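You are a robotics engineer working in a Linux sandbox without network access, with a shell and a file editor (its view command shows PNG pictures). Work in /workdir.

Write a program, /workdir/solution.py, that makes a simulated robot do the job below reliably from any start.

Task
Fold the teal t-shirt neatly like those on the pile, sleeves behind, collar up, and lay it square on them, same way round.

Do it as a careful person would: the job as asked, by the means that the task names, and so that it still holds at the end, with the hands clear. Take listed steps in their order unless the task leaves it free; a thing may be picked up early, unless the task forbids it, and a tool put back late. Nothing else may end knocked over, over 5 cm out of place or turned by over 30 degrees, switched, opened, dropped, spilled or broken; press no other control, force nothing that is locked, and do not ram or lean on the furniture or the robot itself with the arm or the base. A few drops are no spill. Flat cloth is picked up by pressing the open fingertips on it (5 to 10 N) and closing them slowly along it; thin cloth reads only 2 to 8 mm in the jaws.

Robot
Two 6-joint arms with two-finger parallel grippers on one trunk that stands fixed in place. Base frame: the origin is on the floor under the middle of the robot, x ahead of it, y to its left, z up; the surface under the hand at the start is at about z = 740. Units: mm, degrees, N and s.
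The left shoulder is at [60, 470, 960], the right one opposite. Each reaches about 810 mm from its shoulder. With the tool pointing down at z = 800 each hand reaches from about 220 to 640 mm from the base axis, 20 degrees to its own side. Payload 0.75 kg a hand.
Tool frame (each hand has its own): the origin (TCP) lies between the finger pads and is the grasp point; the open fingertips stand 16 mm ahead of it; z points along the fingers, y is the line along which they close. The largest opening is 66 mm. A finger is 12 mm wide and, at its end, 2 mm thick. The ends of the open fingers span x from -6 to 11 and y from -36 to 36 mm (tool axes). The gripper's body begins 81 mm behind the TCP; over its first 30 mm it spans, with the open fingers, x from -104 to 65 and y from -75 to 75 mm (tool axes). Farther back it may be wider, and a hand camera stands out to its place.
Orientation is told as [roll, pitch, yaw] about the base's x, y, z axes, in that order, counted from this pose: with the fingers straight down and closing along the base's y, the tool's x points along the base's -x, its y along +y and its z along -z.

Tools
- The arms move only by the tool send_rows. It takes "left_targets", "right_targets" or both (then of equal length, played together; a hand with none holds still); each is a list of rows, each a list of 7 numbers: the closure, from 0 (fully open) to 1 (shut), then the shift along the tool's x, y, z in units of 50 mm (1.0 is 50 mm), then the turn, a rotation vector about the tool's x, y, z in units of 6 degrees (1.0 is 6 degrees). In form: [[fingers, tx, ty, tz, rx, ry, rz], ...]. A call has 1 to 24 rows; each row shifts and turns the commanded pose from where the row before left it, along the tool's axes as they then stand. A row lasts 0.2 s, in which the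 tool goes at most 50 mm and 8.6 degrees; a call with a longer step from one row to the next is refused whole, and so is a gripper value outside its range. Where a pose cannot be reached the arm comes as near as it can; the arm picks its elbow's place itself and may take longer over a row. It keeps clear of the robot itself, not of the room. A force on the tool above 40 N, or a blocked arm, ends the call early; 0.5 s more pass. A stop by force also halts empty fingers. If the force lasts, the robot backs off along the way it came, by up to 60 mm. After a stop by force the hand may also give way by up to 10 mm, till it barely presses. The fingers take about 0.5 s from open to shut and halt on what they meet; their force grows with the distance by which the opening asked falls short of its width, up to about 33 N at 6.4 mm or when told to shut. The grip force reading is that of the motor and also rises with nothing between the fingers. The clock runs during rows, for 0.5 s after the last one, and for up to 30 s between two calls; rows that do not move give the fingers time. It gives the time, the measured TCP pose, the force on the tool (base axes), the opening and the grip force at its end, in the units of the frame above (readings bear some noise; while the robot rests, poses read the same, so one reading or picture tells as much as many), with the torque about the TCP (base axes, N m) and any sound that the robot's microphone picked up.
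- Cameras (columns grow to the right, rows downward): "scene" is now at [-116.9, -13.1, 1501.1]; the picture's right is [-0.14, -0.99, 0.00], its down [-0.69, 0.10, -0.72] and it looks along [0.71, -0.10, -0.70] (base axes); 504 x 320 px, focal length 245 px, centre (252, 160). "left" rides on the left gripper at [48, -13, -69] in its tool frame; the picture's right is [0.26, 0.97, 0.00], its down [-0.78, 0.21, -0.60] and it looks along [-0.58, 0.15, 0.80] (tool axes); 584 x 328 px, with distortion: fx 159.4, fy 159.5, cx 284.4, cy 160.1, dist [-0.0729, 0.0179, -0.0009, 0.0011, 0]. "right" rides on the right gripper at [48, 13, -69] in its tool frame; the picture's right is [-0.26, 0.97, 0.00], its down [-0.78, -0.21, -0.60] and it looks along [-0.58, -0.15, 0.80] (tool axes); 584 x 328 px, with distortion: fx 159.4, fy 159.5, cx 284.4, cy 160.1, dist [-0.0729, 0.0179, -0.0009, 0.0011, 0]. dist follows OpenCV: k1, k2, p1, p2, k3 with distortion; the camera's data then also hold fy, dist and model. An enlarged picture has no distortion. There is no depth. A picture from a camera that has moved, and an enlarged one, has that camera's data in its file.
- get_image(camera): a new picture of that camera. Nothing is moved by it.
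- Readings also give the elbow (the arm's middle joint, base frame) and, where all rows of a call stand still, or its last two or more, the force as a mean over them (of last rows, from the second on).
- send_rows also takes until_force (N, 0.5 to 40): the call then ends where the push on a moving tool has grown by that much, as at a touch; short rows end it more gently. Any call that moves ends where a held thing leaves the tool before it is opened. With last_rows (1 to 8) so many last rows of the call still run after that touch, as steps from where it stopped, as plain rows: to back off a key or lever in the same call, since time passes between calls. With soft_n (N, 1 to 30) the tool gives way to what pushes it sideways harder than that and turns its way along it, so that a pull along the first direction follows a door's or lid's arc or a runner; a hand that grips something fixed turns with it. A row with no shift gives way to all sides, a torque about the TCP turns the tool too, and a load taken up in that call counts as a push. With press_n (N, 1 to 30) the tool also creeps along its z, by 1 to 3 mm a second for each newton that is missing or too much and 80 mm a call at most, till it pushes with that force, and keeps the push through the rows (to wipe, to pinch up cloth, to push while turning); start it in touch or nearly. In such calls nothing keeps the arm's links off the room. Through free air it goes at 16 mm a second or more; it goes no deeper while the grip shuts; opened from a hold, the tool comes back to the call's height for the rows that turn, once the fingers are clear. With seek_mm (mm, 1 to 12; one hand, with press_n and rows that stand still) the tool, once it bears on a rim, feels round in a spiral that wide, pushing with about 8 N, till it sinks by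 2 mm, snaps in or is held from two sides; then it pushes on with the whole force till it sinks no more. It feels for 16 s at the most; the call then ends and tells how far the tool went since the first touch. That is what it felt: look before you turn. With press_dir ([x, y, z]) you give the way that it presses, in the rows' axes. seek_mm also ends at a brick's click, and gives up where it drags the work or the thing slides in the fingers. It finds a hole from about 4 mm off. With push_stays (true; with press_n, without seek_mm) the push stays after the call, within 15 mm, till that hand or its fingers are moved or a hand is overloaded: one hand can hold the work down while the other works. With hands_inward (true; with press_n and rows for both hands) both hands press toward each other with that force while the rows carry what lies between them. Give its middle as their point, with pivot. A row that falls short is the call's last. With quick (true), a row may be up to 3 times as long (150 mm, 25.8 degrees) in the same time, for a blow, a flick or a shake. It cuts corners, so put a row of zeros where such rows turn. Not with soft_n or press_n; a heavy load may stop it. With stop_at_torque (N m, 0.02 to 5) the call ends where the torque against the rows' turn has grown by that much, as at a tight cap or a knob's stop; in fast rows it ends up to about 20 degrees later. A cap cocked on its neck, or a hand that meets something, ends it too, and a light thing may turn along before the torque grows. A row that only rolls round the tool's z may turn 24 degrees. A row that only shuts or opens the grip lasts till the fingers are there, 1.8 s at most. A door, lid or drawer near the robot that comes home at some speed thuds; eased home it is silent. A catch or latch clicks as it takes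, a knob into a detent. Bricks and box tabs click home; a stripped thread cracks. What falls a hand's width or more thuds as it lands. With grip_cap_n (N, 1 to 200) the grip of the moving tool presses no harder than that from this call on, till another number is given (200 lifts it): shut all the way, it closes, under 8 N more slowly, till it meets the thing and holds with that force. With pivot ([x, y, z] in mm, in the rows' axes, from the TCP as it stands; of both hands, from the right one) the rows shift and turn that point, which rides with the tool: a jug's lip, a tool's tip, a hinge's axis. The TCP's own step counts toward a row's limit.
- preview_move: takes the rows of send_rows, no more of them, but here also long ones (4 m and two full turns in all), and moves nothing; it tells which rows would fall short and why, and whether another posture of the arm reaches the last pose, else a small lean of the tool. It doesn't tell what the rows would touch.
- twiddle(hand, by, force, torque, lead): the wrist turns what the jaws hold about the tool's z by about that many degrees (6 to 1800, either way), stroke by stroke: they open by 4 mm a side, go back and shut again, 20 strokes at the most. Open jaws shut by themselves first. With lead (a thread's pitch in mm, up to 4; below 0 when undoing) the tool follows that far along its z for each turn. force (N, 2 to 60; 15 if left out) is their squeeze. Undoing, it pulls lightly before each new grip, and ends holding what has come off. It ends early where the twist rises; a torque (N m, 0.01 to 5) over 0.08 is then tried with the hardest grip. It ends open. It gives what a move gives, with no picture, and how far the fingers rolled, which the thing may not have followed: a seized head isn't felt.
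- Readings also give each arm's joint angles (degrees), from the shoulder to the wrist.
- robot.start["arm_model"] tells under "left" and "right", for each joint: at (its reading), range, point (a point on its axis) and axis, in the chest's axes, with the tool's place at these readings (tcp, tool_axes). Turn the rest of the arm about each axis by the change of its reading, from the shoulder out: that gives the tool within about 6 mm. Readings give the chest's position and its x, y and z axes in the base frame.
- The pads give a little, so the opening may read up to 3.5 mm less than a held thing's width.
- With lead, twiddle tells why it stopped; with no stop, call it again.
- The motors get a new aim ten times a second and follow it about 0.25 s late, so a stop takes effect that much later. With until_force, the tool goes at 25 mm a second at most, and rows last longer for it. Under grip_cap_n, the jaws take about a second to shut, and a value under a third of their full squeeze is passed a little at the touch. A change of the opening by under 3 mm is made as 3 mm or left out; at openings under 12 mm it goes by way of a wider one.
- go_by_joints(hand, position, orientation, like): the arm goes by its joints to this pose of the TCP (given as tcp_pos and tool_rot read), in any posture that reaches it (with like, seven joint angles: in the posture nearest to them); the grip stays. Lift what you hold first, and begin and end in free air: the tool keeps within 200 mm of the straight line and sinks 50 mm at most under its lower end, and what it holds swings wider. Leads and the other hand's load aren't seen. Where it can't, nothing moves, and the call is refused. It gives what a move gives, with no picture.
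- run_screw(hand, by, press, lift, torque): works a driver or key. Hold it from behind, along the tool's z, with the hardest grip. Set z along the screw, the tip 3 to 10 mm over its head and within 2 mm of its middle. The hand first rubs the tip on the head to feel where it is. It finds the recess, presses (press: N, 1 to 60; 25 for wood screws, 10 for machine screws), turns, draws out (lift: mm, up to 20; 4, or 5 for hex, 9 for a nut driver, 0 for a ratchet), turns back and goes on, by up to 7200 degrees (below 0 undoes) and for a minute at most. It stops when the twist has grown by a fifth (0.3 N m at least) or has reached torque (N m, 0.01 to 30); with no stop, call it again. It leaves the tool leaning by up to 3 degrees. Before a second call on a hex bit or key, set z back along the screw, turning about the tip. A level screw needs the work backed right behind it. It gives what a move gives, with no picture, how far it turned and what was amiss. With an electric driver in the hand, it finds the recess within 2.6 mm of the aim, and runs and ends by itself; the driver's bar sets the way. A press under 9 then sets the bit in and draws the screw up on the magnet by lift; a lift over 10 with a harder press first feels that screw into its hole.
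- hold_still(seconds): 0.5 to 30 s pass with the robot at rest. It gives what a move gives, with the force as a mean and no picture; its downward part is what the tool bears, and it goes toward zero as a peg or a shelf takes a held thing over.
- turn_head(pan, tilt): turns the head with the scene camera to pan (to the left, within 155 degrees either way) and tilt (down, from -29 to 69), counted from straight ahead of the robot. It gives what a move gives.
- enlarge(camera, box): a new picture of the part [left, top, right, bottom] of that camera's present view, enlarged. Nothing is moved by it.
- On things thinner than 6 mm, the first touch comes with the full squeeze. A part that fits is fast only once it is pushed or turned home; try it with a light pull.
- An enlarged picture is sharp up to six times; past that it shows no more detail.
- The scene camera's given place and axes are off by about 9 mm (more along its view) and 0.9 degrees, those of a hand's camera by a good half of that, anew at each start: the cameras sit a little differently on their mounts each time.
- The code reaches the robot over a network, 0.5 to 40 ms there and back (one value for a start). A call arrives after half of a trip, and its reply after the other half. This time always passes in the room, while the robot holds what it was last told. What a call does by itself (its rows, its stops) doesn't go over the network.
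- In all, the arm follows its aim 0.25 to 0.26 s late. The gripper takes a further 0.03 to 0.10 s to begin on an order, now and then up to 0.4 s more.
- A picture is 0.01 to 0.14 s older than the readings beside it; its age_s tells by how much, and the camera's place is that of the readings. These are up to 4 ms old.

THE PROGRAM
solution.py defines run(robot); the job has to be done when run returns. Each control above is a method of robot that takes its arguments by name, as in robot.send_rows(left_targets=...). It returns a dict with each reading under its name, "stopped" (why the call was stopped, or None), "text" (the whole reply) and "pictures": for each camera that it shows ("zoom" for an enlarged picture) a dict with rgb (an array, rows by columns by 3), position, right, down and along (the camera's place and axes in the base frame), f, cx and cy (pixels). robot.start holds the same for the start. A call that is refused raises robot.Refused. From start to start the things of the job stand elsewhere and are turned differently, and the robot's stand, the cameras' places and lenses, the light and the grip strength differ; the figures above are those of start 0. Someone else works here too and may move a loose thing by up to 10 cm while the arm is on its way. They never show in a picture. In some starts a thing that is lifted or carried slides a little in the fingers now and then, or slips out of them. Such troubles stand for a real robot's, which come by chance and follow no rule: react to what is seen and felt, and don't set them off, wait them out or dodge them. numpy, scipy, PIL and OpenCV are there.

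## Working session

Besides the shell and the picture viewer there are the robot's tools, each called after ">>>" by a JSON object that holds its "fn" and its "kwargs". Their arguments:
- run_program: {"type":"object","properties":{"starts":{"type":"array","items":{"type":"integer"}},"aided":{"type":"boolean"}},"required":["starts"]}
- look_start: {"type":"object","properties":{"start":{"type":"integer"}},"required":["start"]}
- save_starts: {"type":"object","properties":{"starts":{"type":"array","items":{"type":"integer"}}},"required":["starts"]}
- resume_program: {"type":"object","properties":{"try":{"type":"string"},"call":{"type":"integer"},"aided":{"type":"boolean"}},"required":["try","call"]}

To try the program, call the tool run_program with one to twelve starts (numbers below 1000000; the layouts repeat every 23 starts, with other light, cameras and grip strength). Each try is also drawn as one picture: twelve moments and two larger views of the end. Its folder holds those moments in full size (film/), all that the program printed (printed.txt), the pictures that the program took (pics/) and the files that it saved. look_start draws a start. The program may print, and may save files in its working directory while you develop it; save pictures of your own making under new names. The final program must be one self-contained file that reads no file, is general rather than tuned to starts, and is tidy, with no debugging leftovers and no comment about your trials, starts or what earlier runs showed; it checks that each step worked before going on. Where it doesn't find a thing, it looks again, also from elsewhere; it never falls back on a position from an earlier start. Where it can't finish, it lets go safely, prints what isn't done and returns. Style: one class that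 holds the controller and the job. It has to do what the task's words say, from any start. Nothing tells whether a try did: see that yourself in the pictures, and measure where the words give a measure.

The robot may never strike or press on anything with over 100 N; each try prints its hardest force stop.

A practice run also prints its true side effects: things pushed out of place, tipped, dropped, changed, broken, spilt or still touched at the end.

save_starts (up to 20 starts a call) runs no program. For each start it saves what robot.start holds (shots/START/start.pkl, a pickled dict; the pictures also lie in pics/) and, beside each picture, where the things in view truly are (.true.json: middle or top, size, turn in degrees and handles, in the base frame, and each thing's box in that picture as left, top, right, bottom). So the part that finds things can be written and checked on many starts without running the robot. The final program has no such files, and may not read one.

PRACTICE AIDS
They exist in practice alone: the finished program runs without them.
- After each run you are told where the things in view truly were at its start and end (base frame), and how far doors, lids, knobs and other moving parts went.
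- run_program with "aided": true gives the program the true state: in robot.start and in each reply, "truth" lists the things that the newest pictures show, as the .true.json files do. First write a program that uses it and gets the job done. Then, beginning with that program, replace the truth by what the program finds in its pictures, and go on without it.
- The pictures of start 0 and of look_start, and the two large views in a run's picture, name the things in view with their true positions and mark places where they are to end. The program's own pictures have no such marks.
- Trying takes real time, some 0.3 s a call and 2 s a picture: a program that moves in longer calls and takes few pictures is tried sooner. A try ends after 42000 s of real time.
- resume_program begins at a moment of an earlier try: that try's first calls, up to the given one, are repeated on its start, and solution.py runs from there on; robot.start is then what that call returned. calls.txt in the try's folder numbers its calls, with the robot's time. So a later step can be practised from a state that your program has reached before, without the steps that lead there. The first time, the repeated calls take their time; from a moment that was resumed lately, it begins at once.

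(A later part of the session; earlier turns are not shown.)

```bash
cd /workdir && cat dev/src/d_pile.py dev/src/e_shirt.py
```

```text
    # ---------------------------------------------------------------- the pile

    def find_pile(self):
        """Looks where the pile lies. A view in which it is partly hidden doesn't count."""
        view, pile = self.search('the pile', lambda view: (self.colourfulness(view) > .35) & ~self.teal(view) & (view.max(-1) > .2),
                                 TABLE + PILE_HEIGHT - 9)
        tint = view / (view.sum(-1, keepdims=True) + 1e-3)
        alike = np.linalg.norm(tint - np.median(tint[pile], 0), axis=-1) < .12
        top = self.blob(alike & pile)
        middle, azimuth, size = self.rectangle(self.points(top))
        printed = self.points(top & ~alike)
        if len(printed) and (printed.mean(0) - middle) @ self.way(azimuth) > 0:
            azimuth = self.wrap(azimuth + 180)
        if self.pile is None or np.abs(size + 9 - PILE_SIZE).max() < 16:
            self.pile = middle + 5 * self.way(azimuth), azimuth
        self.log('pile', self.pile[0], self.pile[1], size, self.true('red'), self.true('blue'))  #DEV

    def on_pile(self, places):
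        """Places as lengths along and across the pile, from its middle."""
        return (places - self.pile[0]) @ self.frame(self.pile[1]).T

    def ground(self, place):
        """The place with the height of what the shirt lies on there."""
        return np.append(place, TABLE + PILE_HEIGHT * np.all(np.abs(self.on_pile(place)) < PILE_SIZE / 2 + 15))

    def lane(self, half=145.):
        """The y at which a shirt that is held twice this wide stays clear of the pile."""
        return max(60., self.pile[0][1] + np.abs(self.frame(self.pile[1])[:, 1]) @ PILE_SIZE / 2 + 32 + max(half, 145))

    def can_push(self, contacts, headings, shirt):
        """Whether the right hand has reach and room at each place, and at the one behind it where it would come down."""
        places = np.array([contacts, contacts - STAND_OFF * self.way(headings).T])
        reach = np.linalg.norm(places - SHOULDER['right'][:2], axis=-1)
        room = places[..., 0] - 50 * np.cos(np.radians(headings)).clip(0) > NEAREST + 10
        free = shirt is None or self.beyond(shirt, places.reshape(-1, 2)).reshape(2, -1) > 45
        return room & free & (reach < 640) & (reach > 190) & self.holds(self.table, places)

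    def plan_push(self, cost, shirt, for_good):
        """The arc, pushed from one of the pile's sides, that lowers the cost most: contacts, headings, and the pile after it.

        Unless the pile is moved for good, the arc must be one that can be pushed the other way too.
        """
        middle, azimuth = self.pile
        best = cost(middle[None], np.array([azimuth]))[0] - 4, None
        for quarter, drift, bend in itertools.product(range(4), np.linspace(-.15, .15, 7), np.linspace(-.24, .24, 25)):
            depth, half = PILE_SIZE[::-1] / 2 if quarter % 2 else PILE_SIZE / 2
            turning, drifting = -PILE_GYRATION ** 2 * np.radians(bend), -depth * drift
            if abs(turning + drifting) > half - 45:
                continue
            turns = azimuth + bend * np.arange(10., 280., 5.)
            headings = turns + 90 * quarter
            ahead, left = self.way(headings).T, self.way(headings + 90).T
            middles = middle + np.cumsum(ahead + drift * left, 0) * 5 + 5 * (ahead[0] + drift * left[0])
            contacts = middles - (depth + 7) * ahead + np.clip(turning + drifting, 60 - half, half - 60) * left
            opposite = middles + (depth + 7) * ahead + np.clip(turning - drifting, 60 - half, half - 60) * left
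            pushing, starting = self.can_push(contacts, headings, shirt)
            allowed = np.logical_and.accumulate(pushing) & starting[0] & (for_good | self.can_push(opposite, headings + 180, None).all(0))
            costs = np.where(allowed, cost(middles, turns) + 20 * abs(drift) + 20 * abs(bend) + 6 * (quarter == 2), np.inf)
            last = int(np.argmin(costs))
            if costs[last] < best[0]:
                best = costs[last], (contacts[:last + 1], headings[:last + 1], (middles[last], turns[last]))
        return best[1]

    def push(self, contacts, headings):
        """Slides the right hand's spread fingertips lightly along the table against the pile's side.

        Both tips have to stay on the table, or they push the upper shirts off the lowest; it stops if they rise.
        """
        hand, halfway = 'right', len(contacts) // 2
        backward = abs(self.wrap(headings[halfway] - self.azimuth(contacts[halfway] - SHOULDER[hand][:2]))) > 90

        def level_jaws(place, heading):
            leans = np.arange(26 if backward else 20, -40, -1)
            axes = self.tilt(heading, leans[:, None]) @ self.tool(heading + 180 * backward)
            return place, axes[np.argmin(100 * (self.strain(hand, place, axes[..., 2]) + 2).clip(0) - leans)]

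        self.touch_down({hand: level_jaws(np.append(contacts[0] - STAND_OFF * self.way(headings[0]), TABLE), headings[0])}, JAWS, 2)
        floor = self.measured(hand)[0][2]
        stops = list(zip(contacts + 5 * self.way(headings).T, headings))[::-4][::-1]
        for stage in [stops[:1]] + [stops[first:first + 2] for first in range(1, len(stops), 2)] + [stops[-1:]]:
            level = self.aim[hand][0][2] = self.measured(hand)[0][2]
            if level > floor + 7:
                break
            lag = np.clip(self.aim[hand][0] - self.measured(hand)[0], -15, 15)
            self.move(*[{hand: level_jaws([*place, min(level, floor + 3)] + lag, heading)} for place, heading in stage],
                      step=10.5, press_n=1, press_dir=(-self.aim[hand][1][2]).tolist())
            self.say('pushing')  #DEV
        self.say('pushed')  #DEV
        self.move({hand: self.pose(hand, self.aim[hand][0] + [*(-35 * self.way(stage[0][1])), 15], self.aim[hand][1])})
        self.park([hand])

    def move_pile(self, cost, enough, find, shirt, for_good):
        """Pushes the pile, keeping off the shirt, until it lies well enough; returns the number of pushes."""
        for pushes in range(6):
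            plan = None if enough(*self.pile) else self.plan_push(cost, shirt, for_good)
            if plan is None:
                return pushes
            self.home = self.home or self.pile
            contacts, headings, self.pile = plan
            self.log('push', contacts[0], contacts[-1], headings[0], headings[-1], *self.pile)  #DEV
            self.push(contacts, headings)
            find()
        return 6

    def out_of_reach(self, middles, azimuths):
        """By how much a pile lies too far off for folding a shirt onto it with both hands."""
        def at(along, across):
            return middles + along * self.way(azimuths).T + across * self.way(azimuths + 90).T

        return np.max([np.linalg.norm(at(-90, -113) - SHOULDER['left'][:2], axis=-1) - 790,
                       np.linalg.norm(at(72, 78) - SHOULDER['right'][:2], axis=-1) - 705,
                       self.near - at(-90, 78)[..., 0], 3 * (np.abs(self.wrap(azimuths + 25)) - 35)], 0)

    def displacement(self, middles, azimuths):
        middle, azimuth = self.home or self.pile
        return np.hypot(np.linalg.norm(middles - middle, axis=-1), 1.6 * self.wrap(azimuths - azimuth))

    def fetch_pile(self, shirt):
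        """Pushes the pile up beside the shirt, where both hands reach all of it. True if it was pushed."""
        rim = np.array([(along, across) for along in (-1, -.5, 0, .5, 1) for across in (-1, 1)]) * PILE_SIZE / 2

        def cost(middles, azimuths):
            rims = middles + rim[:, :1, None] * self.way(azimuths).T + rim[:, 1:, None] * self.way(azimuths + 90).T
            room = self.beyond(shirt, rims.reshape(-1, 2)).reshape(len(rim), -1).min(0)
            return (np.maximum(0, self.out_of_reach(middles, azimuths) + 20) + 2 * np.maximum(0, 20 - room)
                    + .1 * self.displacement(middles, azimuths))

        self.find_pile()
        pushes = self.move_pile(cost, lambda *pile: self.out_of_reach(*pile) < -4, self.find_pile, shirt, for_good=False)
        if self.out_of_reach(*self.pile) > 25:
            raise RuntimeError('the pile cannot be brought within reach of both hands')
        return pushes > 0

    def return_pile(self, find, shirt=None):
        """Pushes the pile back to where it lay, which also leaves room for spreading the shirt. True if it was pushed."""
        return self.move_pile(self.displacement, lambda *pile: self.displacement(*pile) < 28, find, shirt, for_good=True) > 0

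    # ---------------------------------------------------------------- seeing the shirt

    def look(self, z=TABLE + 4):
        """The shirt from above: its points, the distance from its outline, and the points of its print."""
        view, mask = self.search('the teal t-shirt', self.teal, z)
        points = self.points(mask)
        inside = cv2.distanceTransform(mask.astype(np.uint8), cv2.DIST_L2, 5)
        outside = cv2.distanceTransform((~mask).astype(np.uint8), cv2.DIST_L2, 5)
        printed = (view[..., 0] > 1.9 * np.median(view[..., 0][mask])) & (view[..., 0] > .75 * view[..., 1]) & (inside > 6)
        shirt = SimpleNamespace(view=view, mask=mask, points=points, distance=outside - inside, print_mask=printed,
                                printed=self.points(printed), front_up=printed.sum() > 2500)
        self.shots += 1; import pickle; pickle.dump((self.picture, self.mount, self.white, self.true('teal'), z), open(f'look{self.shots:02d}.pkl', 'wb'))  #DEV
        self.log('look', self.shots, 'area', len(points), 'print', len(shirt.printed), self.true('teal'))  #DEV
        return shirt

    @staticmethod
    def beyond(shirt, places):
        """How far outside the shirt's outline each place is; negative inside."""
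        return map_coordinates(shirt.distance, (np.atleast_2d(places) - MAP_ORIGIN).T, order=1, mode='nearest')

    def edge(self, shirt, start, azimuth):
        """Where a line from a place on the shirt leaves it."""
        line = start + np.arange(500)[:, None] * self.way(azimuth)
        return line[np.argmax(self.beyond(shirt, line) > 0)]

    def fit(self, shirt, end):
        """Lays the outline of a smooth shirt, whose lower edge lies about at end, over the seen one."""
        across = np.linspace(-135, 135, 11)
        top = np.c_[np.interp(np.abs(.9 * across), *SHOULDER_LINE), .9 * across]

        def gaps(pose):
            sides = [(along, side) for side in (BODY, -BODY) for along in np.arange(end + 15, max(end + 30, -75), 30)]
            marks = np.vstack([top, np.c_[np.full(11, pose[3]), across], sides])
            found = self.beyond(shirt, pose[:2] + marks @ self.frame(pose[2]))
            if end > HEM:       # the hem may show beyond the shoulders
                found[:11] -= found[:11].clip(top[:, 0] - COLLAR, 0)
            return found

        def misfit(pose):
            astray = (shirt.printed.mean(0) - pose[:2]) / 1.5 if len(shirt.printed) > 300 else np.zeros(2)
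            return np.r_[gaps(pose), astray, (pose[3] - end) / 10]

        guesses = [[*(shirt.points.mean(0) - (COLLAR + end) / 2 * self.way(azimuth)), azimuth, end] for azimuth in range(-180, 180, 30)]
        best = min((least_squares(misfit, guess, loss='soft_l1', f_scale=6, x_scale=[1, 1, .3, 1], max_nfev=25) for guess in guesses),
                   key=lambda result: result.cost).x
        errors = np.abs(gaps(best))
        self.log('fit', best, 'mean', errors.mean(), *[np.round(v).astype(int).tolist() for v in np.split(gaps(best), [11, 22])])  #DEV
        return SimpleNamespace(origin=best[:2], azimuth=self.wrap(best[2]), end=best[3], worst=errors.max(), mean=errors.mean())

    def tips(self, shirt):
        """The corners and flaps that stick out of the shirt: rows of x, y and how far they do."""
        radius = min(55, -.75 * shirt.distance.min())
        proud = (cv2.distanceTransform((shirt.distance > -radius).astype(np.uint8), cv2.DIST_L2, 5) - radius) * shirt.mask
        count, labels = cv2.connectedComponents((proud > 4).astype(np.uint8))
        patches = [labels == label for label in range(1, count)]
        return np.array([[*np.average(self.points(patch), 0, proud[patch] ** 2), proud[patch].max()] for patch in patches]).reshape(-1, 3)

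    def depth(self):
        """How far from an edge to pinch; it varies after a miss."""
        return 17 + self.misses % 3 * 5

    def inset(self, shirt, place, hand):
        """The nearest place deep enough inside the outline to pinch, within the hand's reach if that is close."""
        deep = self.points(shirt.distance <= max(-self.depth(), shirt.distance.min() + 3))
        deep = deep[deep[:, 0] >= min(self.near + 6, deep[:, 0].max())]
        far = np.linalg.norm(deep - SHOULDER[hand][:2], axis=1) > 698
        return deep[np.argmin(np.linalg.norm(deep - place, axis=1) + 35 * far)]

    def packet(self):
        """The shirt on the pile, with the middle and azimuth of the rectangle around it."""
        packet = self.look(PACKET_LEVEL)
        packet.middle, azimuth, _ = self.rectangle(packet.points)
        packet.azimuth = self.pile[1] + self.wrap(azimuth - self.pile[1], 90)
        self.log('packet', packet.middle, packet.azimuth, self.true('red'), self.true('blue'))  #DEV
        return packet

    def side(self, points, azimuth):
        """How far the bulk of one side of a rectangle of points lies from the origin, and how far its outermost point."""
        outward, sideways = self.frame(azimuth) @ points.T
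        return np.median([outward[np.abs(sideways - step) < 5].max(initial=0) for step in range(-70, 71, 10)]), outward.max()

    def placed(self, packet):
        """The packet's points along and across the pile. What shows beyond the near side is the lowest layer."""
        placed = self.on_pile(packet.points)
        placed[:, 0] += np.clip(-min(PILE_SIZE[0] / 2, self.side(placed, 180)[0]) - placed[:, 0], 0, PARALLAX)
        return placed

    def overhang(self, packet):
        """How far the packet's edges lie from the pile's. Rows: near and right, far and left."""
        placed = self.placed(packet)
        return np.array([placed.min(0) + PILE_SIZE / 2, placed.max(0) - PILE_SIZE / 2])

    def wrinkles(self, packet, left=np.inf):
        """How unevenly the plain cloth is shaded, up to a line that far left of the pile's middle."""
        shade = np.log(cv2.GaussianBlur(packet.view[..., 2], (0, 0), 2) + 1e-3)
        plain = (packet.distance < -16) & (cv2.dilate(packet.print_mask.astype(np.uint8), self.disc(14)) == 0)
        uneven = np.abs(shade - cv2.GaussianBlur(shade, (0, 0), 6))[plain][self.on_pile(self.points(plain))[:, 1] < left]
        return uneven.sum() / max(1, len(uneven))

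    def faults(self, packet):
        """What is wrong with the shirt as it lies on the pile."""
        turned = self.frame(packet.azimuth - self.pile[1]).T
        points, printed = self.placed(packet) @ turned, self.on_pile(packet.printed) @ turned
        size, middle = np.ptp(points, axis=0), (points.min(0) + points.max(0)) / 2
        sticking_out = max(np.ptp(self.side(points - middle, turn)) for turn in (90, 180, 270))
        checks = {'its size is not that of the pile': np.abs(size - PILE_SIZE).max() > 23,
                  'its edges are off those of the pile': np.abs(self.overhang(packet)).max() > 22,
                  'it is not square': len(points) < .82 * size.prod() or abs(packet.azimuth - self.pile[1]) > 9,
                  'a part sticks out': sticking_out > 15,
                  'it is wrinkled': self.wrinkles(packet) > .028,
                  'its front is not in the middle on top': len(printed) < 2800 or np.abs(printed.mean(0) - middle + [25, 0]).max() > 21}
        self.log('faults', size, 'edges', self.overhang(packet), 'fill', 100 * len(points) / size.prod(), 'out', sticking_out, 'wr', self.wrinkles(packet) * 1000, 'print', len(printed), printed.sum(0) / max(1, len(printed)) - middle, [k for k, v in checks.items() if v])  #DEV
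        return [fault for fault, found in checks.items() if found]
```

```bash
cd /workdir && cat dev/src/f_hold.py dev/src/g_job.py
```

```text
    # ---------------------------------------------------------------- holding cloth

    def stances(self, hand, place, ridge=0., weight=0.):
        """The tool axes with which a hand can pinch at a place, each with a cost for leaning and missing the ridge."""
        outward = self.azimuth(place - SHOULDER[hand])
        found = []
        for off, lean in itertools.product(np.arange(-90, 90, 7.5), range(0, 43, 3)):
            axes = self.tool(outward + self.wrap(ridge + off - outward, 180), lean)
            if self.strain(hand, place - [0, 0, 8], axes[:, 2]) <= -2:
                found.append((lean ** 2 / 30 + weight * abs(off), axes))
        return found

    def stand(self, places, ridge, weight):
        """The best poses for pinching at places, hand: (x, y, z), that keep the grippers apart; or None."""
        choices = itertools.product(*(self.stances(h, place, ridge, weight) for h, place in places.items()))
        for choice in sorted(choices, key=lambda choice: sum(cost for cost, _ in choice)):
            poses = {h: (place, axes) for (h, place), (_, axes) in zip(places.items(), choice)}
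            if len(poses) == 1 or self.gap(poses) > 22:
                return poses
        return None

    def holding(self):
        return [h for h in HANDS if self.opening[h] == 0 and self.reply[h + '_grip_width'] > 1.1]

    def pinch(self, poses, force=6, opening=46, draw=9):
        """Presses the open fingertips on the cloth and shuts them. False, with the hands parked, if they miss it.

        A leaning hand tends to skid as it shuts, so it is drawn back a little.
        """
        self.log('pinch', *[np.r_[p[:2], self.azimuth(a[:, 1]) - 90, np.degrees(np.arccos(min(1, -a[2, 2])))] for p, a in poses.values()])  #DEV
        self.touch_down(poses, opening, force)
        if opening > 46:
            self.move(self.shifted(poses, [0, 0, 0]), rows=7, opening=14, gently=True, press_n=force)
        shut = {h: (self.aim[h][0] + [*(-draw * axes[:2, 2]), -1], self.aim[h][1]) for h, (_, axes) in poses.items()}
        for _ in range(3):
            if self.move(shut, opening=0, press_n=force):
                break
        self.say('pinched')  #DEV
        self.move(self.shifted(poses, [0, 0, 4]), rows=3)
        self.say('eased')  #DEV
        self.yaw = {h: self.azimuth(axes[:, 1]) - 90 - self.bar()[3] for h, (_, axes) in poses.items()}
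        if len(self.holding()) == len(poses):
            return True
        self.misses += 1
        self.release()
        return False

    def release(self):
        for _ in range(3):
            if self.move(self.shifted(HANDS, [0, 0, 2]), rows=3, opening=28):
                break
        self.move({h: self.pose(h, place - 50 * axes[:, 2] + [0, 0, 25], axes) for h, (place, axes) in self.aim.items()})
        self.park()
        self.ends = []

    def bar(self):
        """The line between the hands: x, y, z of its middle, its azimuth and half its length."""
        left, right = (self.aim[h][0] for h in HANDS)
        return np.array([*(left + right) / 2, self.azimuth(left - right), np.linalg.norm((left - right)[:2]) / 2])

    def carry(self, *stops, step=46., steady=None, **options):
        """Takes the bar through stops, each a dict of what changes. True if both hands still hold."""
        sag = {h: np.clip(self.aim[h][0][2] - self.measured(h)[0][2], 0, 30) for h in HANDS}
        now, legs = self.bar() - [0, 0, np.mean(list(sag.values())), 0, 0], []
        for stop in stops:
            change = np.array([stop.get(name, value) for name, value in zip(('x', 'y', 'z', 'azimuth', 'half'), now)]) - now
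            change[3] = self.wrap(change[3])
            way = np.linalg.norm(change[:3]) + abs(np.radians(change[3])) * now[4] + abs(change[4])
            count = int(np.ceil(max(way / step, abs(change[3]) / 7, 1)))
            for x, y, z, azimuth, half in now + np.outer(np.arange(1, count + 1) / count, change):
                for lean in range(0, 46, 3):
                    poses = {h: self.pose(h, [*([x, y] + SIDE[h] * half * self.way(azimuth)), z + sag[h]],
                                          self.tilt(azimuth, -SIDE[h] * lean) @ self.tool(azimuth + self.yaw[h])) for h in HANDS}
                    if self.gap(poses) > 26:
                        break
                if steady:
                    poses = self.steady_poses({h: poses[h][0] for h in HANDS}, azimuth, *steady)
                legs.append(poses)
            now = now + change
        done = self.move(*legs, step=49.5, **options)
        self.say('carried')  #DEV
        return done and len(self.holding()) == 2

    def steady_poses(self, places, azimuth, along, across):
        a, b = (v.reshape(-1, 1) for v in np.meshgrid(np.arange(-70, 71, 4), np.arange(-68, 69, 4)))
        options = []
        for h in HANDS:
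            axes = self.tilt(azimuth + 90, b) @ self.tilt(azimuth, a) @ self.tool(azimuth + self.yaw[h])
            low = places[h][2] + (axes[:, 2] @ GRIPPER.T).min(1)
            cost = ((1 if h == 'left' else .3) * (a[:, 0] - along * (h == 'left')) ** 2 + (.15 if h == 'left' else .5) * (b[:, 0] - across) ** 2
                    + 500 * self.strain(h, places[h], axes[..., 2]).clip(0) + 200 * (TABLE + 70 - low).clip(0))
            options.append([(cost[i], axes[i]) for i in np.argsort(cost)[:1 if h == 'left' else 900]])
        for (_, left), (_, right) in itertools.product(*options):
            poses = {'left': (places['left'], left), 'right': (places['right'], right)}
            if self.gap(poses) > 24:
                break
        return poses

    def stretch(self, least, most):
        """Draws the hands apart until the cloth is taut. Below least it is pulled harder, as far as the grip bears it."""
        for attempt in range(4):
            before, azimuth = dict(self.aim), self.bar()[3]
            self.carry({'half': most}, step=15, until_force=7 + 2.5 * attempt)
            outward = np.append(self.way(azimuth), 0)
            gains = [(self.aim[h][0] - before[h][0]) @ outward for h in HANDS]
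            self.aim = {h: (before[h][0] + gain * outward, self.aim[h][1]) for h, gain in zip(HANDS, gains)}
            self.log('taut', self.bar()[4])  #DEV
            if min(self.reply[h + '_gripper_force'] for h in HANDS) < 10:
                least = min(least, BODY)
            if len(self.holding()) < 2 or self.bar()[4] > least or attempt > 1 and gains[0] - gains[1] < 12:
                break
        return len(self.holding()) == 2

    def set_down(self):
        """Lays down whatever is still held, drawing it out along the table, and lets go."""
        holding = self.holding()
        if len(holding) == 2:
            self.carry({'z': TABLE + 400}, {'x': 280, 'y': self.lane(), 'azimuth': 90}, {'x': 520, 'z': TABLE + 14})
        elif holding:
            hand, other = holding[0], HANDS[holding[0] == 'left']
            place, axes = self.aim[hand][0], self.tool(self.azimuth(self.aim[hand][1][:, 1]) - 90)
            self.move(self.shifted([other], [0, 90 * SIDE[other], 60]), opening=28)
            self.park([other])
            path = np.vstack([np.linspace(place, [*place[:2], TABLE + 480], 7)[1:],
                              np.linspace([*place[:2], TABLE + 480], [320, 170, TABLE + 480], 7)[1:],
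                              np.linspace([320, 170, TABLE + 440], [520, self.lane() - 60, TABLE + 30], 12)])
            self.move(*[{hand: self.pose(hand, place, axes)} for place in path])
        self.release()

    def let_go(self, laid):
        """Lets go where the hands are if the shirt was laid, else sets it down first."""
        if laid:
            self.release()
        else:
            self.set_down()
        return laid

    # ---------------------------------------------------------------- shaking the shirt out

    def last_held(self, place):
        return any(np.linalg.norm(place - end) < 90 for end in self.ends)

    def pairs(self, shirt, flat):
        """Places for both hands to hang the shirt by, the most promising first, each pair with its kind.

        Hung by its hem or by its sleeves a shirt falls smooth. Where neither shows, one end of the last
        hold is paired with a tip that then hung free, which leads from corner to corner.
        """
        def either_way(*places, kind='tips'):
            return [(dict(zip(hands, places)), kind) for hands in (HANDS, HANDS[::-1])]

        def outermost(direction):
            return shirt.points[np.argmax(shirt.points @ direction)]

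        ahead, left = self.frame(flat.azimuth)
        if flat.mean < 9 and flat.end < HEM + 18:
            hem = [flat.origin + flat.end * ahead + SIDE[h] * BODY * (left if shirt.front_up else -left) for h in HANDS]
            yield dict(zip(HANDS, hem)), 'hem'
            yield dict(zip(HANDS[::-1], hem)), 'crossed hem'
        hem = [outermost([-1, SIDE[h]]) for h in HANDS]
        straight = np.abs(self.beyond(shirt, np.linspace(*hem, 12)) + 18).max() < 36
        if straight and abs(np.linalg.norm(hem[0] - hem[1]) - 2 * BODY) < 40 + 40 * shirt.front_up and len(shirt.points) > 68000:
            yield dict(zip(HANDS, hem)), 'hem'
        spread = flat.mean < 9 and flat.end < HEM + 90 or flat.mean < 16 and abs(flat.azimuth) < 25
        if spread and self.kinds[-6:].count('sleeves') < 3:
            yield from either_way(outermost(.3 * ahead + left), outermost(.3 * ahead - left), kind='sleeves')
        tips = self.tips(shirt)
        if self.ends:
            normal = self.way(self.azimuth(self.ends[1] - self.ends[0]) + 90)
            free = tips[np.argsort(-np.abs((tips[:, :2] - self.ends[0]) @ normal) - 3 * tips[:, 2])][:2, :2]
            for end, tip in [*itertools.product(self.ends, free), *itertools.product(self.ends, [np.mean(self.ends, 0) - [150, 0]])]:
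                if not self.last_held(tip):
                    yield from either_way(tip, end)
        tips = tips[tips[:, 2] > 8]
        if len(tips) < 2:
            tips = np.array([[*outermost(self.way(azimuth)), 0] for azimuth in range(0, 360, 15)])
        if len(shirt.points) < 50000:
            yield {h: tips[np.argmax(SIDE[h] * tips[:, 1] - .35 * tips[:, 0] + 2 * tips[:, 2].clip(0, 25)), :2] for h in HANDS}, 'tips'
        apart = np.linalg.norm(tips[:, None, :2] - tips[:, :2], axis=-1) + tips[:, 2] + tips[:, 2:]
        yield from either_way(*tips[list(np.unravel_index(np.argmax(apart), apart.shape)), :2])

    def grasp(self, shirt, pair, kind):
        """Poses for pinching the shirt just inside a pair of places, or None."""
        places = {h: self.ground(self.inset(shirt, place, h)) for h, place in pair.items()}
        across = places['left'] - places['right']
        if across[1] < -60 or np.linalg.norm(across) < 120:
            return None
        return self.stand(places, self.azimuth(across) - 90 * ('hem' in kind), .4)

    def pull(self, shirt, pair):
        """Pulls the one of two places that is worse to get at toward where its hand reaches well."""
        places = dict(zip(HANDS, sorted(pair.values(), key=lambda place: -place[1])))
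        needy = max(HANDS, key=lambda h: np.linalg.norm(places[h] - SHOULDER[h][:2]))
        goal = np.array([400, self.lane() + (160 if needy == 'left' else -90)])
        for place in np.linspace(places[needy], goal, 12):
            hand = min(HANDS, key=lambda h: np.linalg.norm(place - SHOULDER[h][:2]))
            place = self.ground(self.inset(shirt, place, hand))
            poses = self.stand({hand: place}, 0, 0)
            if poses:
                by = goal - place[:2]
                by *= min(1, 130 / np.linalg.norm(by))
                if self.pinch(poses):
                    self.move(*[{hand: self.pose(hand, place + [*share * by, height], poses[hand][1])}
                                for share, height in ((.2, 30), (.5, 35), (.8, 30), (1, 14))], step=30)
                    self.release()
                return

    def hang(self, poses, kind):
        """Pinches the shirt, hangs it up and stretches it. False, with the hands parked, if that fails."""
        if not self.pinch(poses):
            return False
        raised = {'x': 380, 'y': self.lane(), 'z': TABLE + 440, 'azimuth': 90, 'half': self.bar()[4] + 4}
        if self.carry({'x': 400, 'z': TABLE + 220}, raised) and self.stretch(*((130, 149) if 'hem' in kind else (210, 260))):
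            return True
        return self.let_go(False)

    def lay_out(self, away):
        """Draws the hanging shirt out over the table, away from the robot or toward it. True if that went well."""
        half = self.bar()[4] - 3
        drop = float(np.interp(half, [160, 215], [395, 285]))
        y = self.lane(half)
        if away:
            first, last = 200, min(300 + drop, 60 + np.sqrt(705 ** 2 - (y - half + 470) ** 2))
        else:
            first, last = min(700, 60 + np.sqrt(750 ** 2 - (y - half + 470) ** 2)), self.near + 32
        ahead = np.sign(last - first)
        return (self.carry({'x': first, 'y': y, 'z': TABLE + drop + 35, 'half': half})
                and self.carry({'z': TABLE + drop + 5}, {'x': last - 35 * ahead, 'z': TABLE + 30}, {'x': last, 'z': TABLE + 10, 'half': half - 6}))

    def change_hands(self):
        """Sets the held hem down crosswise and hangs the shirt up again with each hand at the other's corner."""
        y = max(-40, self.lane() - 135)
        laid = self.carry({'x': 400, 'y': y + 60, 'z': TABLE + 410, 'azimuth': 0, 'half': self.bar()[4] - 3},
                          {'y': 190, 'z': TABLE + 180 - y}, {'y': y + 30, 'z': TABLE + 30}, {'y': y, 'z': TABLE + 10})
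        pair = {h: self.aim[other][0][:2] for h, other in zip(HANDS, HANDS[::-1])}
        poses = self.let_go(laid) and self.grasp(self.look(), pair, 'hem')
        return poses and self.hang(poses, 'hem')

    def shake_out(self, shirt, flat):
        """Takes the shirt a step nearer to lying smooth, front up and collar far, never by the same hold twice running."""
        for pair, kind in self.pairs(shirt, flat):
            new = kind == 'crossed hem' or not all(map(self.last_held, pair.values()))
            if poses := new and self.grasp(shirt, pair, kind):
                break
        else:
            self.pull(shirt, pair)
            return
        self.log('shake', kind, pair, len(self.ends))  #DEV
        if self.hang(poses, kind) and (kind != 'crossed hem' or self.change_hands()):
            laid = self.lay_out(away='hem' not in kind)
            ends = [self.aim[h][0][:2] for h in pair]
            if self.let_go(laid):
                self.ends = ends
                self.kinds.append(kind)

    def take_off(self):
        """Lifts the shirt off the pile by its chest, where it lies thick, and sets it down on the table."""
        place = self.inset(self.look(PACKET_LEVEL - 8), self.pile[0] + 45 * self.way(self.pile[1]), 'right')
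        poses = self.stand({'right': self.ground(place) + [0, 0, 15]}, self.pile[1], .2)
        if poses and self.pinch(poses, 4):
            self.set_down()

    # ---------------------------------------------------------------- folding

    def crease_grasp(self, shirt, flat):
        """Poses at both ends of the cross crease; None unless the shirt lies smooth, front up and collar far."""
        if not (shirt.front_up and abs(flat.azimuth) < 20 and flat.mean < 5.5 and flat.worst < 22 and flat.end < HEM + 18):
            return None
        ahead, left = self.frame(flat.azimuth)
        below = flat.origin + (CREASE - 30) * ahead         # clear of the sleeves
        places = {h: self.edge(shirt, below, flat.azimuth + 90 * SIDE[h]) + 30 * ahead - (self.depth() + 1) * SIDE[h] * left for h in HANDS}
        return self.stand({h: np.append(place, TABLE) for h, place in places.items()}, flat.azimuth + 90, 1)

    def fold_across(self, poses):
        """Hangs the shirt from its middle and lays it down with the hem half under and the collar to the right."""
        def short(way, height):
            return dict(zip('xy', [max(405, self.near + 155), 193] - way * self.way(80)), z=TABLE + height, azimuth=-10)

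        if self.pinch(poses):
            self.let_go(self.carry({'z': TABLE + 120}, {'x': 420, 'y': 50, 'z': TABLE + 290, 'azimuth': 70})
                        and self.stretch(138, 160)
                        and self.carry({**short(305, 275), 'half': self.bar()[4] - 3})
                        and self.carry(short(305, 215), short(215, 172), short(45, 40), short(0, 12), step=35))

    def side_grasp(self, shirt, halved):
        """Poses at both ends of the left fold line; None unless the shirt lies neatly halved with its collar to the right."""
        if not (shirt.front_up and abs(halved.azimuth + 98) < 22 and halved.mean < 4.5 and halved.worst < 22 and abs(halved.end - HALVED) < 20):
            return None
        ahead, left = self.frame(halved.azimuth)
        line = halved.origin + FOLD * left
        places = {'left': self.edge(shirt, line, halved.azimuth + 180) + (self.depth() - 1) * ahead,
                  'right': line + (COLLAR - 26 - self.depth()) * ahead}
        return self.stand({h: np.append(place, TABLE) for h, place in places.items()}, halved.azimuth, 1.5)

    def sweep(self, stops, half, shift, skew, step):
        """Carries the shirt across the pile through stops, which are drawn in where an arm doesn't reach them.

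        The whole way is moved by shift, along and across the pile, and its high part further along by skew.
        """
        def at(along, across):
            return self.pile[0] + (shift + np.stack(np.broadcast_arrays(along, across), -1)) @ self.frame(self.pile[1])

        line = np.arange(-113., 251.)
        first, last = (max(2, np.sum(np.linalg.norm(at(skew - SIDE[h] * half, line) - SHOULDER[h][:2], axis=1) > reach)) - 1
                       for h, reach in zip(HANDS, (792, 742)))
        ends = min(line[first], -80), -60, 120, max(line[-last], 180)
        return self.carry(*[dict(zip('xy', at(np.interp(height, (22, 140), (0, skew)), np.interp(across, (-113, -60, 120, 250), ends))),
                                 z=TABLE + PILE_HEIGHT + height, azimuth=self.pile[1] + 180, half=half) for across, height in stops],
                          step=step, steady=(-22, 35))

    def fold_onto_pile(self, poses, halved):
        """Hangs the halved shirt from its left fold line and lays it on the pile with both sides under. True if it did.

        It is looked at before the hands let go, and lifted and laid anew if it lies badly.
        """
        left, right = (poses[h][0][:2] for h in HANDS)
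        shift = np.array([((left + right) / 2 - halved.origin) @ self.way(halved.azimuth) - (COLLAR + halved.end) / 2 + 14, 0])
        half, skew = np.linalg.norm(left - right) / 2 + 10, 0
        if not self.pinch(poses, 8, 62):
            return False
        held = self.carry({'x': 420, 'z': TABLE + 150}, {'x': 420, 'y': 100, 'z': TABLE + 375, 'azimuth': 90})
        self.aim = {h: (np.append(self.measured(h)[0][:2], place[2]), axes) for h, (place, axes) in self.aim.items()}
        held = held and self.carry({'half': half}, step=15)
        self.truth = self.robot.enlarge(camera='scene', box=[170, 70, 300, 200]).get('truth', []); self.log('hanging', np.linalg.norm(left - right) / 2, self.true('teal'))  #DEV
        self.find_pile()
        for approach, tolerance in (((), .85), (LIFT, .93), (LIFT, 1), (LIFT, np.inf)):
            self.log('test', 'lay', shift, skew)  #DEV
            held = (held and self.sweep([*approach, (250, 295)], half, shift, skew, 46)
                    and all(self.sweep(stops, half, shift, skew, 30) for stops in LAY))
            if not held:
                break
            packet = self.packet()
            overhang = self.overhang(packet)
            self.log('inhold', overhang, self.wrinkles(packet, 25) * 1000)  #DEV
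            off = np.clip(overhang.mean(0) - [3, 0], -20, 20)
            if max(np.abs(overhang).max() / 19, abs(off[0]) / 11.5, np.ptp(overhang[:, 0]) / 20, self.wrinkles(packet, 25) / .03) < tolerance:
                break
            shift, skew = shift - [.25, .8] * off, np.clip(skew - .8 * off[0], -24, 14)
        return self.let_go(held)

    def fold(self):
        """Works the shirt from however it lies until it is laid on the pile, looking before each step."""
        for _ in range(STEPS):
            shirt = self.look()
            if self.beyond(shirt, self.pile[0]) < 50:
                self.take_off()
                continue
            halved, flat = self.fit(shirt, HALVED), self.fit(shirt, HEM)
            if poses := self.side_grasp(shirt, halved):
                if not self.fetch_pile(shirt) and self.fold_onto_pile(poses, halved):
                    return
            elif poses := self.crease_grasp(shirt, flat):
                self.fold_across(poses)
            else:
                self.find_pile()
                if not self.return_pile(self.find_pile, shirt):
                    self.shake_out(shirt, flat)
        raise RuntimeError('the t-shirt could not be folded')

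    # ---------------------------------------------------------------- the job

    def finish(self):
        """Checks the laid shirt and pushes the pile back with it. Returns what is wrong with the shirt."""
        packet = self.packet()
        faults = self.faults(packet)
        offset, turn = self.frame(packet.azimuth) @ (self.pile[0] - packet.middle), self.pile[1] - packet.azimuth

        def follow_pile():
            seen = self.packet()
            self.pile = seen.middle + offset @ self.frame(seen.azimuth), seen.azimuth + turn

        self.return_pile(follow_pile)
        return faults

    def job(self):
        """Folds the shirt, again if it comes out badly. Returns what is left wrong."""
        self.park()
        self.calibrate()
        self.find_pile()
        for _ in range(ATTEMPTS):
            self.fold()
            faults = self.finish()
            if not faults:
                break
        return [f'the t-shirt is on the pile, but {fault}' for fault in faults]

    def run(self):
        try:
            undone = self.job()
        except (RuntimeError, ValueError, self.robot.Refused) as trouble:
            undone = [str(trouble)]
            with suppress(RuntimeError, ValueError, self.robot.Refused):
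                self.set_down()
                if self.home:
                    self.return_pile(self.find_pile, self.look())
        if self.home and self.displacement(*self.pile) > 42:
            undone.append('the pile is not back in its place')
        for what in undone:
            print('Not done:', what)
```

```bash
cd /workdir && cat dev/roll.py && cat dev/sh3.py && cat dev/lays.py && ls runs | tail -15 && python3 dev/roll.py 039
```

```text
import sys;sys.path.insert(0,'/workdir/dev')
from lays import *
f=folder(np.zeros(6),np.ones(3)); rows=[]; ims=[]
for run in sys.argv[1:]:
  for s in starts(run):
    d=f'/workdir/runs/{run}_start{s}'; cur=None; full=False; last=None
    for l in open(d+'/log.txt'):
        if '] faults' in l: full=True
        m=re.search(r'\] push (\[.*?\]) (\[.*?\]) (\S+) (\S+) (\[.*?\]) (\S+)',l)
        if m:
            c,e,h0,h1=np.array(ast.literal_eval(m[1])),np.array(ast.literal_eval(m[2])),float(m[3]),float(m[4]); z=[]; pile=(np.array(ast.literal_eval(m[5])),float(m[6]))
            off=f.wrap((h0+h1)/2-f.azimuth((c+e)/2-S.SHOULDER['right'][:2])); t=f.tool(h0,22) if abs(off)<=90 else f.tool(h0+180,-26); o=[]
            for p in (c-38*f.way(h0),c):
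                a=f.pose('right',[*p,740],t)[1]; o+=[np.degrees(np.arcsin(a[:2,2]@f.way(h0))),72*a[2,1]]
            cur=f"{run} {s:2d} {'3' if full else '2'} h{h0:4.0f} off{off:5.0f} reach {np.linalg.norm(c-S.SHOULDER['right'][:2]):.0f} down: lean {o[0]:3.0f} dz {o[1]:3.0f} contact: lean {o[2]:3.0f} dz {o[3]:3.0f}"; key=abs(o[3])
        elif cur and ('] pressed' in l or '] pushing' in l): z.append(ast.literal_eval(re.findall(r'(\[[-\d, ]+\])',l[l.index('| r'):])[0])[2])
        elif cur and '] pushed' in l: rows.append((key,cur+f' z {z}')); cur=None; last=pile if full else None
        m=re.search(r'\] look (\d+)',l)
        if m and last: fn=f'{d}/look{int(m[1]):02d}.pkl'
    if last: im=aligned(fn,last,360); cv2.putText(im,f'{run} {s}',(3,28),0,1.1,(0,0,255),2); ims.append(im)
for k,t in sorted(rows):
    if k>1 or 'contact: lean  22' not in t: print(t)
mont(ims,cols=8,w=240)
import sys;sys.path.insert(0,'/workdir/dev')
from lays import *
f=folder(np.zeros(6),np.ones(3)); rows=[]
for run in sys.argv[1:]:
  for s in starts(run):
    L=open(f'/workdir/runs/{run}_start{s}/log.txt').read().split('\n'); first=False
    for i,l in enumerate(L):
        m=re.search(r'\] pile (\[.*?\]) (\S+)',l)
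        if m: pile=(np.array(ast.literal_eval(m[1])),float(m[2]))
        if '] hanging' in l: first=True; car=[]
        if first and '] carried' in l: car.append([ast.literal_eval(v) for v in re.findall(r'(\[[-\d, ]+\])',l[l.index('|'):])])
        if first and '] inhold' in l:
            first=False; o=np.array(ast.literal_eval(re.search(r'(\[\[.*?\]\])',l)[1])); F=f.frame(pile[1]); at=lambda a,b:pile[0]+np.array([a,b])@F
            rl=np.linalg.norm(at(-90,-113)-S.SHOULDER['left'][:2]); rr=np.linalg.norm(at(72,78)-S.SHOULDER['right'][:2]); r2=np.linalg.norm(at(88,250)-S.SHOULDER['right'][:2])
            e=lambda c,k:np.r_[F@c[k][:2],c[k][2]].round().astype(int).tolist()
            dz=[c[0][2]-c[3][2] for c in car]
            al=[int(round(F[0]@((np.array(c[0][:2])+c[3][:2])/2-pile[0]))) for c in car]
            rows.append((o[:,0].mean(),f"{run} {s:2d} L{s%23:2d} pile {pile[0][0]:.0f} {pile[0][1]:.0f} {pile[1]:4.0f} reach l{rl:.0f} r{rr:.0f} r250 {r2:.0f} nearx {at(-90,-113)[0]:.0f} off {o[:,0].mean():5.1f} right {o[0,1]:5.1f} dz(l-r) {dz} along {al}"))
for k,t in sorted(rows): print(t)
import sys;sys.path.insert(0,'/workdir/dev')
from tests import *
def lays(run,s):
    d=f'/workdir/runs/{run}_start{s}'; L=open(d+'/log.txt').read().split('\n')
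    for i,l in enumerate(L):
        m=re.search(r'\] pile (\[.*?\]) (\S+)',l)
        if m: pile=(np.array(ast.literal_eval(m[1])),float(m[2]))
        if '] packet' in l and ('] inhold' in L[i+1] or '] faults' in L[i+1]):
            yield ('held' if 'inhold' in L[i+1] else 'free'),f"{d}/look{int(L[i-1].split()[3]):02d}.pkl",pile
def starts(run): return sorted(int(d.split('start')[1]) for d in glob.glob(f'/workdir/runs/{run}_start*'))
if __name__=='__main__':
    ims=[]
    for s in (sys.argv[2].split(',') if len(sys.argv)>2 and sys.argv[2]!='all' else starts(sys.argv[1])):
        for name,fn,pile in lays(sys.argv[1],s):
            if len(sys.argv)>3 and name!=sys.argv[3]: continue
            im=aligned(fn,pile,320); cv2.putText(im,f'{s} {name}',(3,24),0,.9,(0,0,255),2); ims.append(im)
    n=4 if len(ims)<=12 else 7; mont(ims,cols=n,w=min(400,1900//n))
038_start5
038_start7
038_start9
039_start20
039_start21
039_start22
039_start23
039_start35
039_start36
039_start37
039_start38
039_start39
039_start40
039_start41
039_start42
039 39 3 h 216 off -170 reach 489 down: lean  16 dz  -2 contact: lean  26 dz  -0 z [742, 741, 741]
039 35 3 h 258 off -150 reach 463 down: lean  24 dz  -1 contact: lean  26 dz  -0 z [741, 742, 742, 742, 742]
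039 21 3 h 264 off -139 reach 468 down: lean  24 dz  -1 contact: lean  26 dz  -0 z [741, 741, 742, 742, 742, 742]
039 23 3 h 246 off -146 reach 484 down: lean  19 dz  -3 contact: lean  26 dz  -0 z [743, 744, 744, 744, 744, 744, 744]
039 39 3 h 268 off -128 reach 483 down: lean  22 dz  -3 contact: lean  26 dz  -0 z [741, 740, 740, 740, 740, 740, 740]
039 38 3 h 266 off -128 reach 512 down: lean  15 dz  -8 contact: lean  23 dz  -2 z [741, 741, 740, 740, 740, 740, 740]
039 36 3 h 218 off -159 reach 594 down: lean -12 dz  -5 contact: lean  -2 dz  -4 z [742, 741, 744, 742, 743, 744]
039 22 3 h 274 off -130 reach 528 down: lean  15 dz -11 contact: lean  22 dz  -4 z [739, 738, 738, 738, 738, 738]
039 20 2 h  57 off   31 reach 319 down: lean  16 dz   6 contact: lean  16 dz   5 z [741, 744, 744, 744]
039 41 3 h 276 off -130 reach 547 down: lean  13 dz -15 contact: lean  19 dz  -9 z [742, 741, 747, 745, 746, 746]
039 20 2 h 157 off  135 reach 559 down: lean   3 dz  14 contact: lean  12 dz  10 z [740, 741, 740, 740, 739, 739]
039 42 3 h 272 off -127 reach 556 down: lean  10 dz -17 contact: lean  17 dz -10 z [740, 743, 747, 746, 746]
039 40 3 h 254 off -133 reach 586 down: lean  -4 dz -17 contact: lean   5 dz -13 z [744, 741, 747, 748, 749, 750, 750]
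039 20 3 h 245 off -139 reach 580 down: lean   3 dz -21 contact: lean  10 dz -15 z [742, 742, 746, 745]
```

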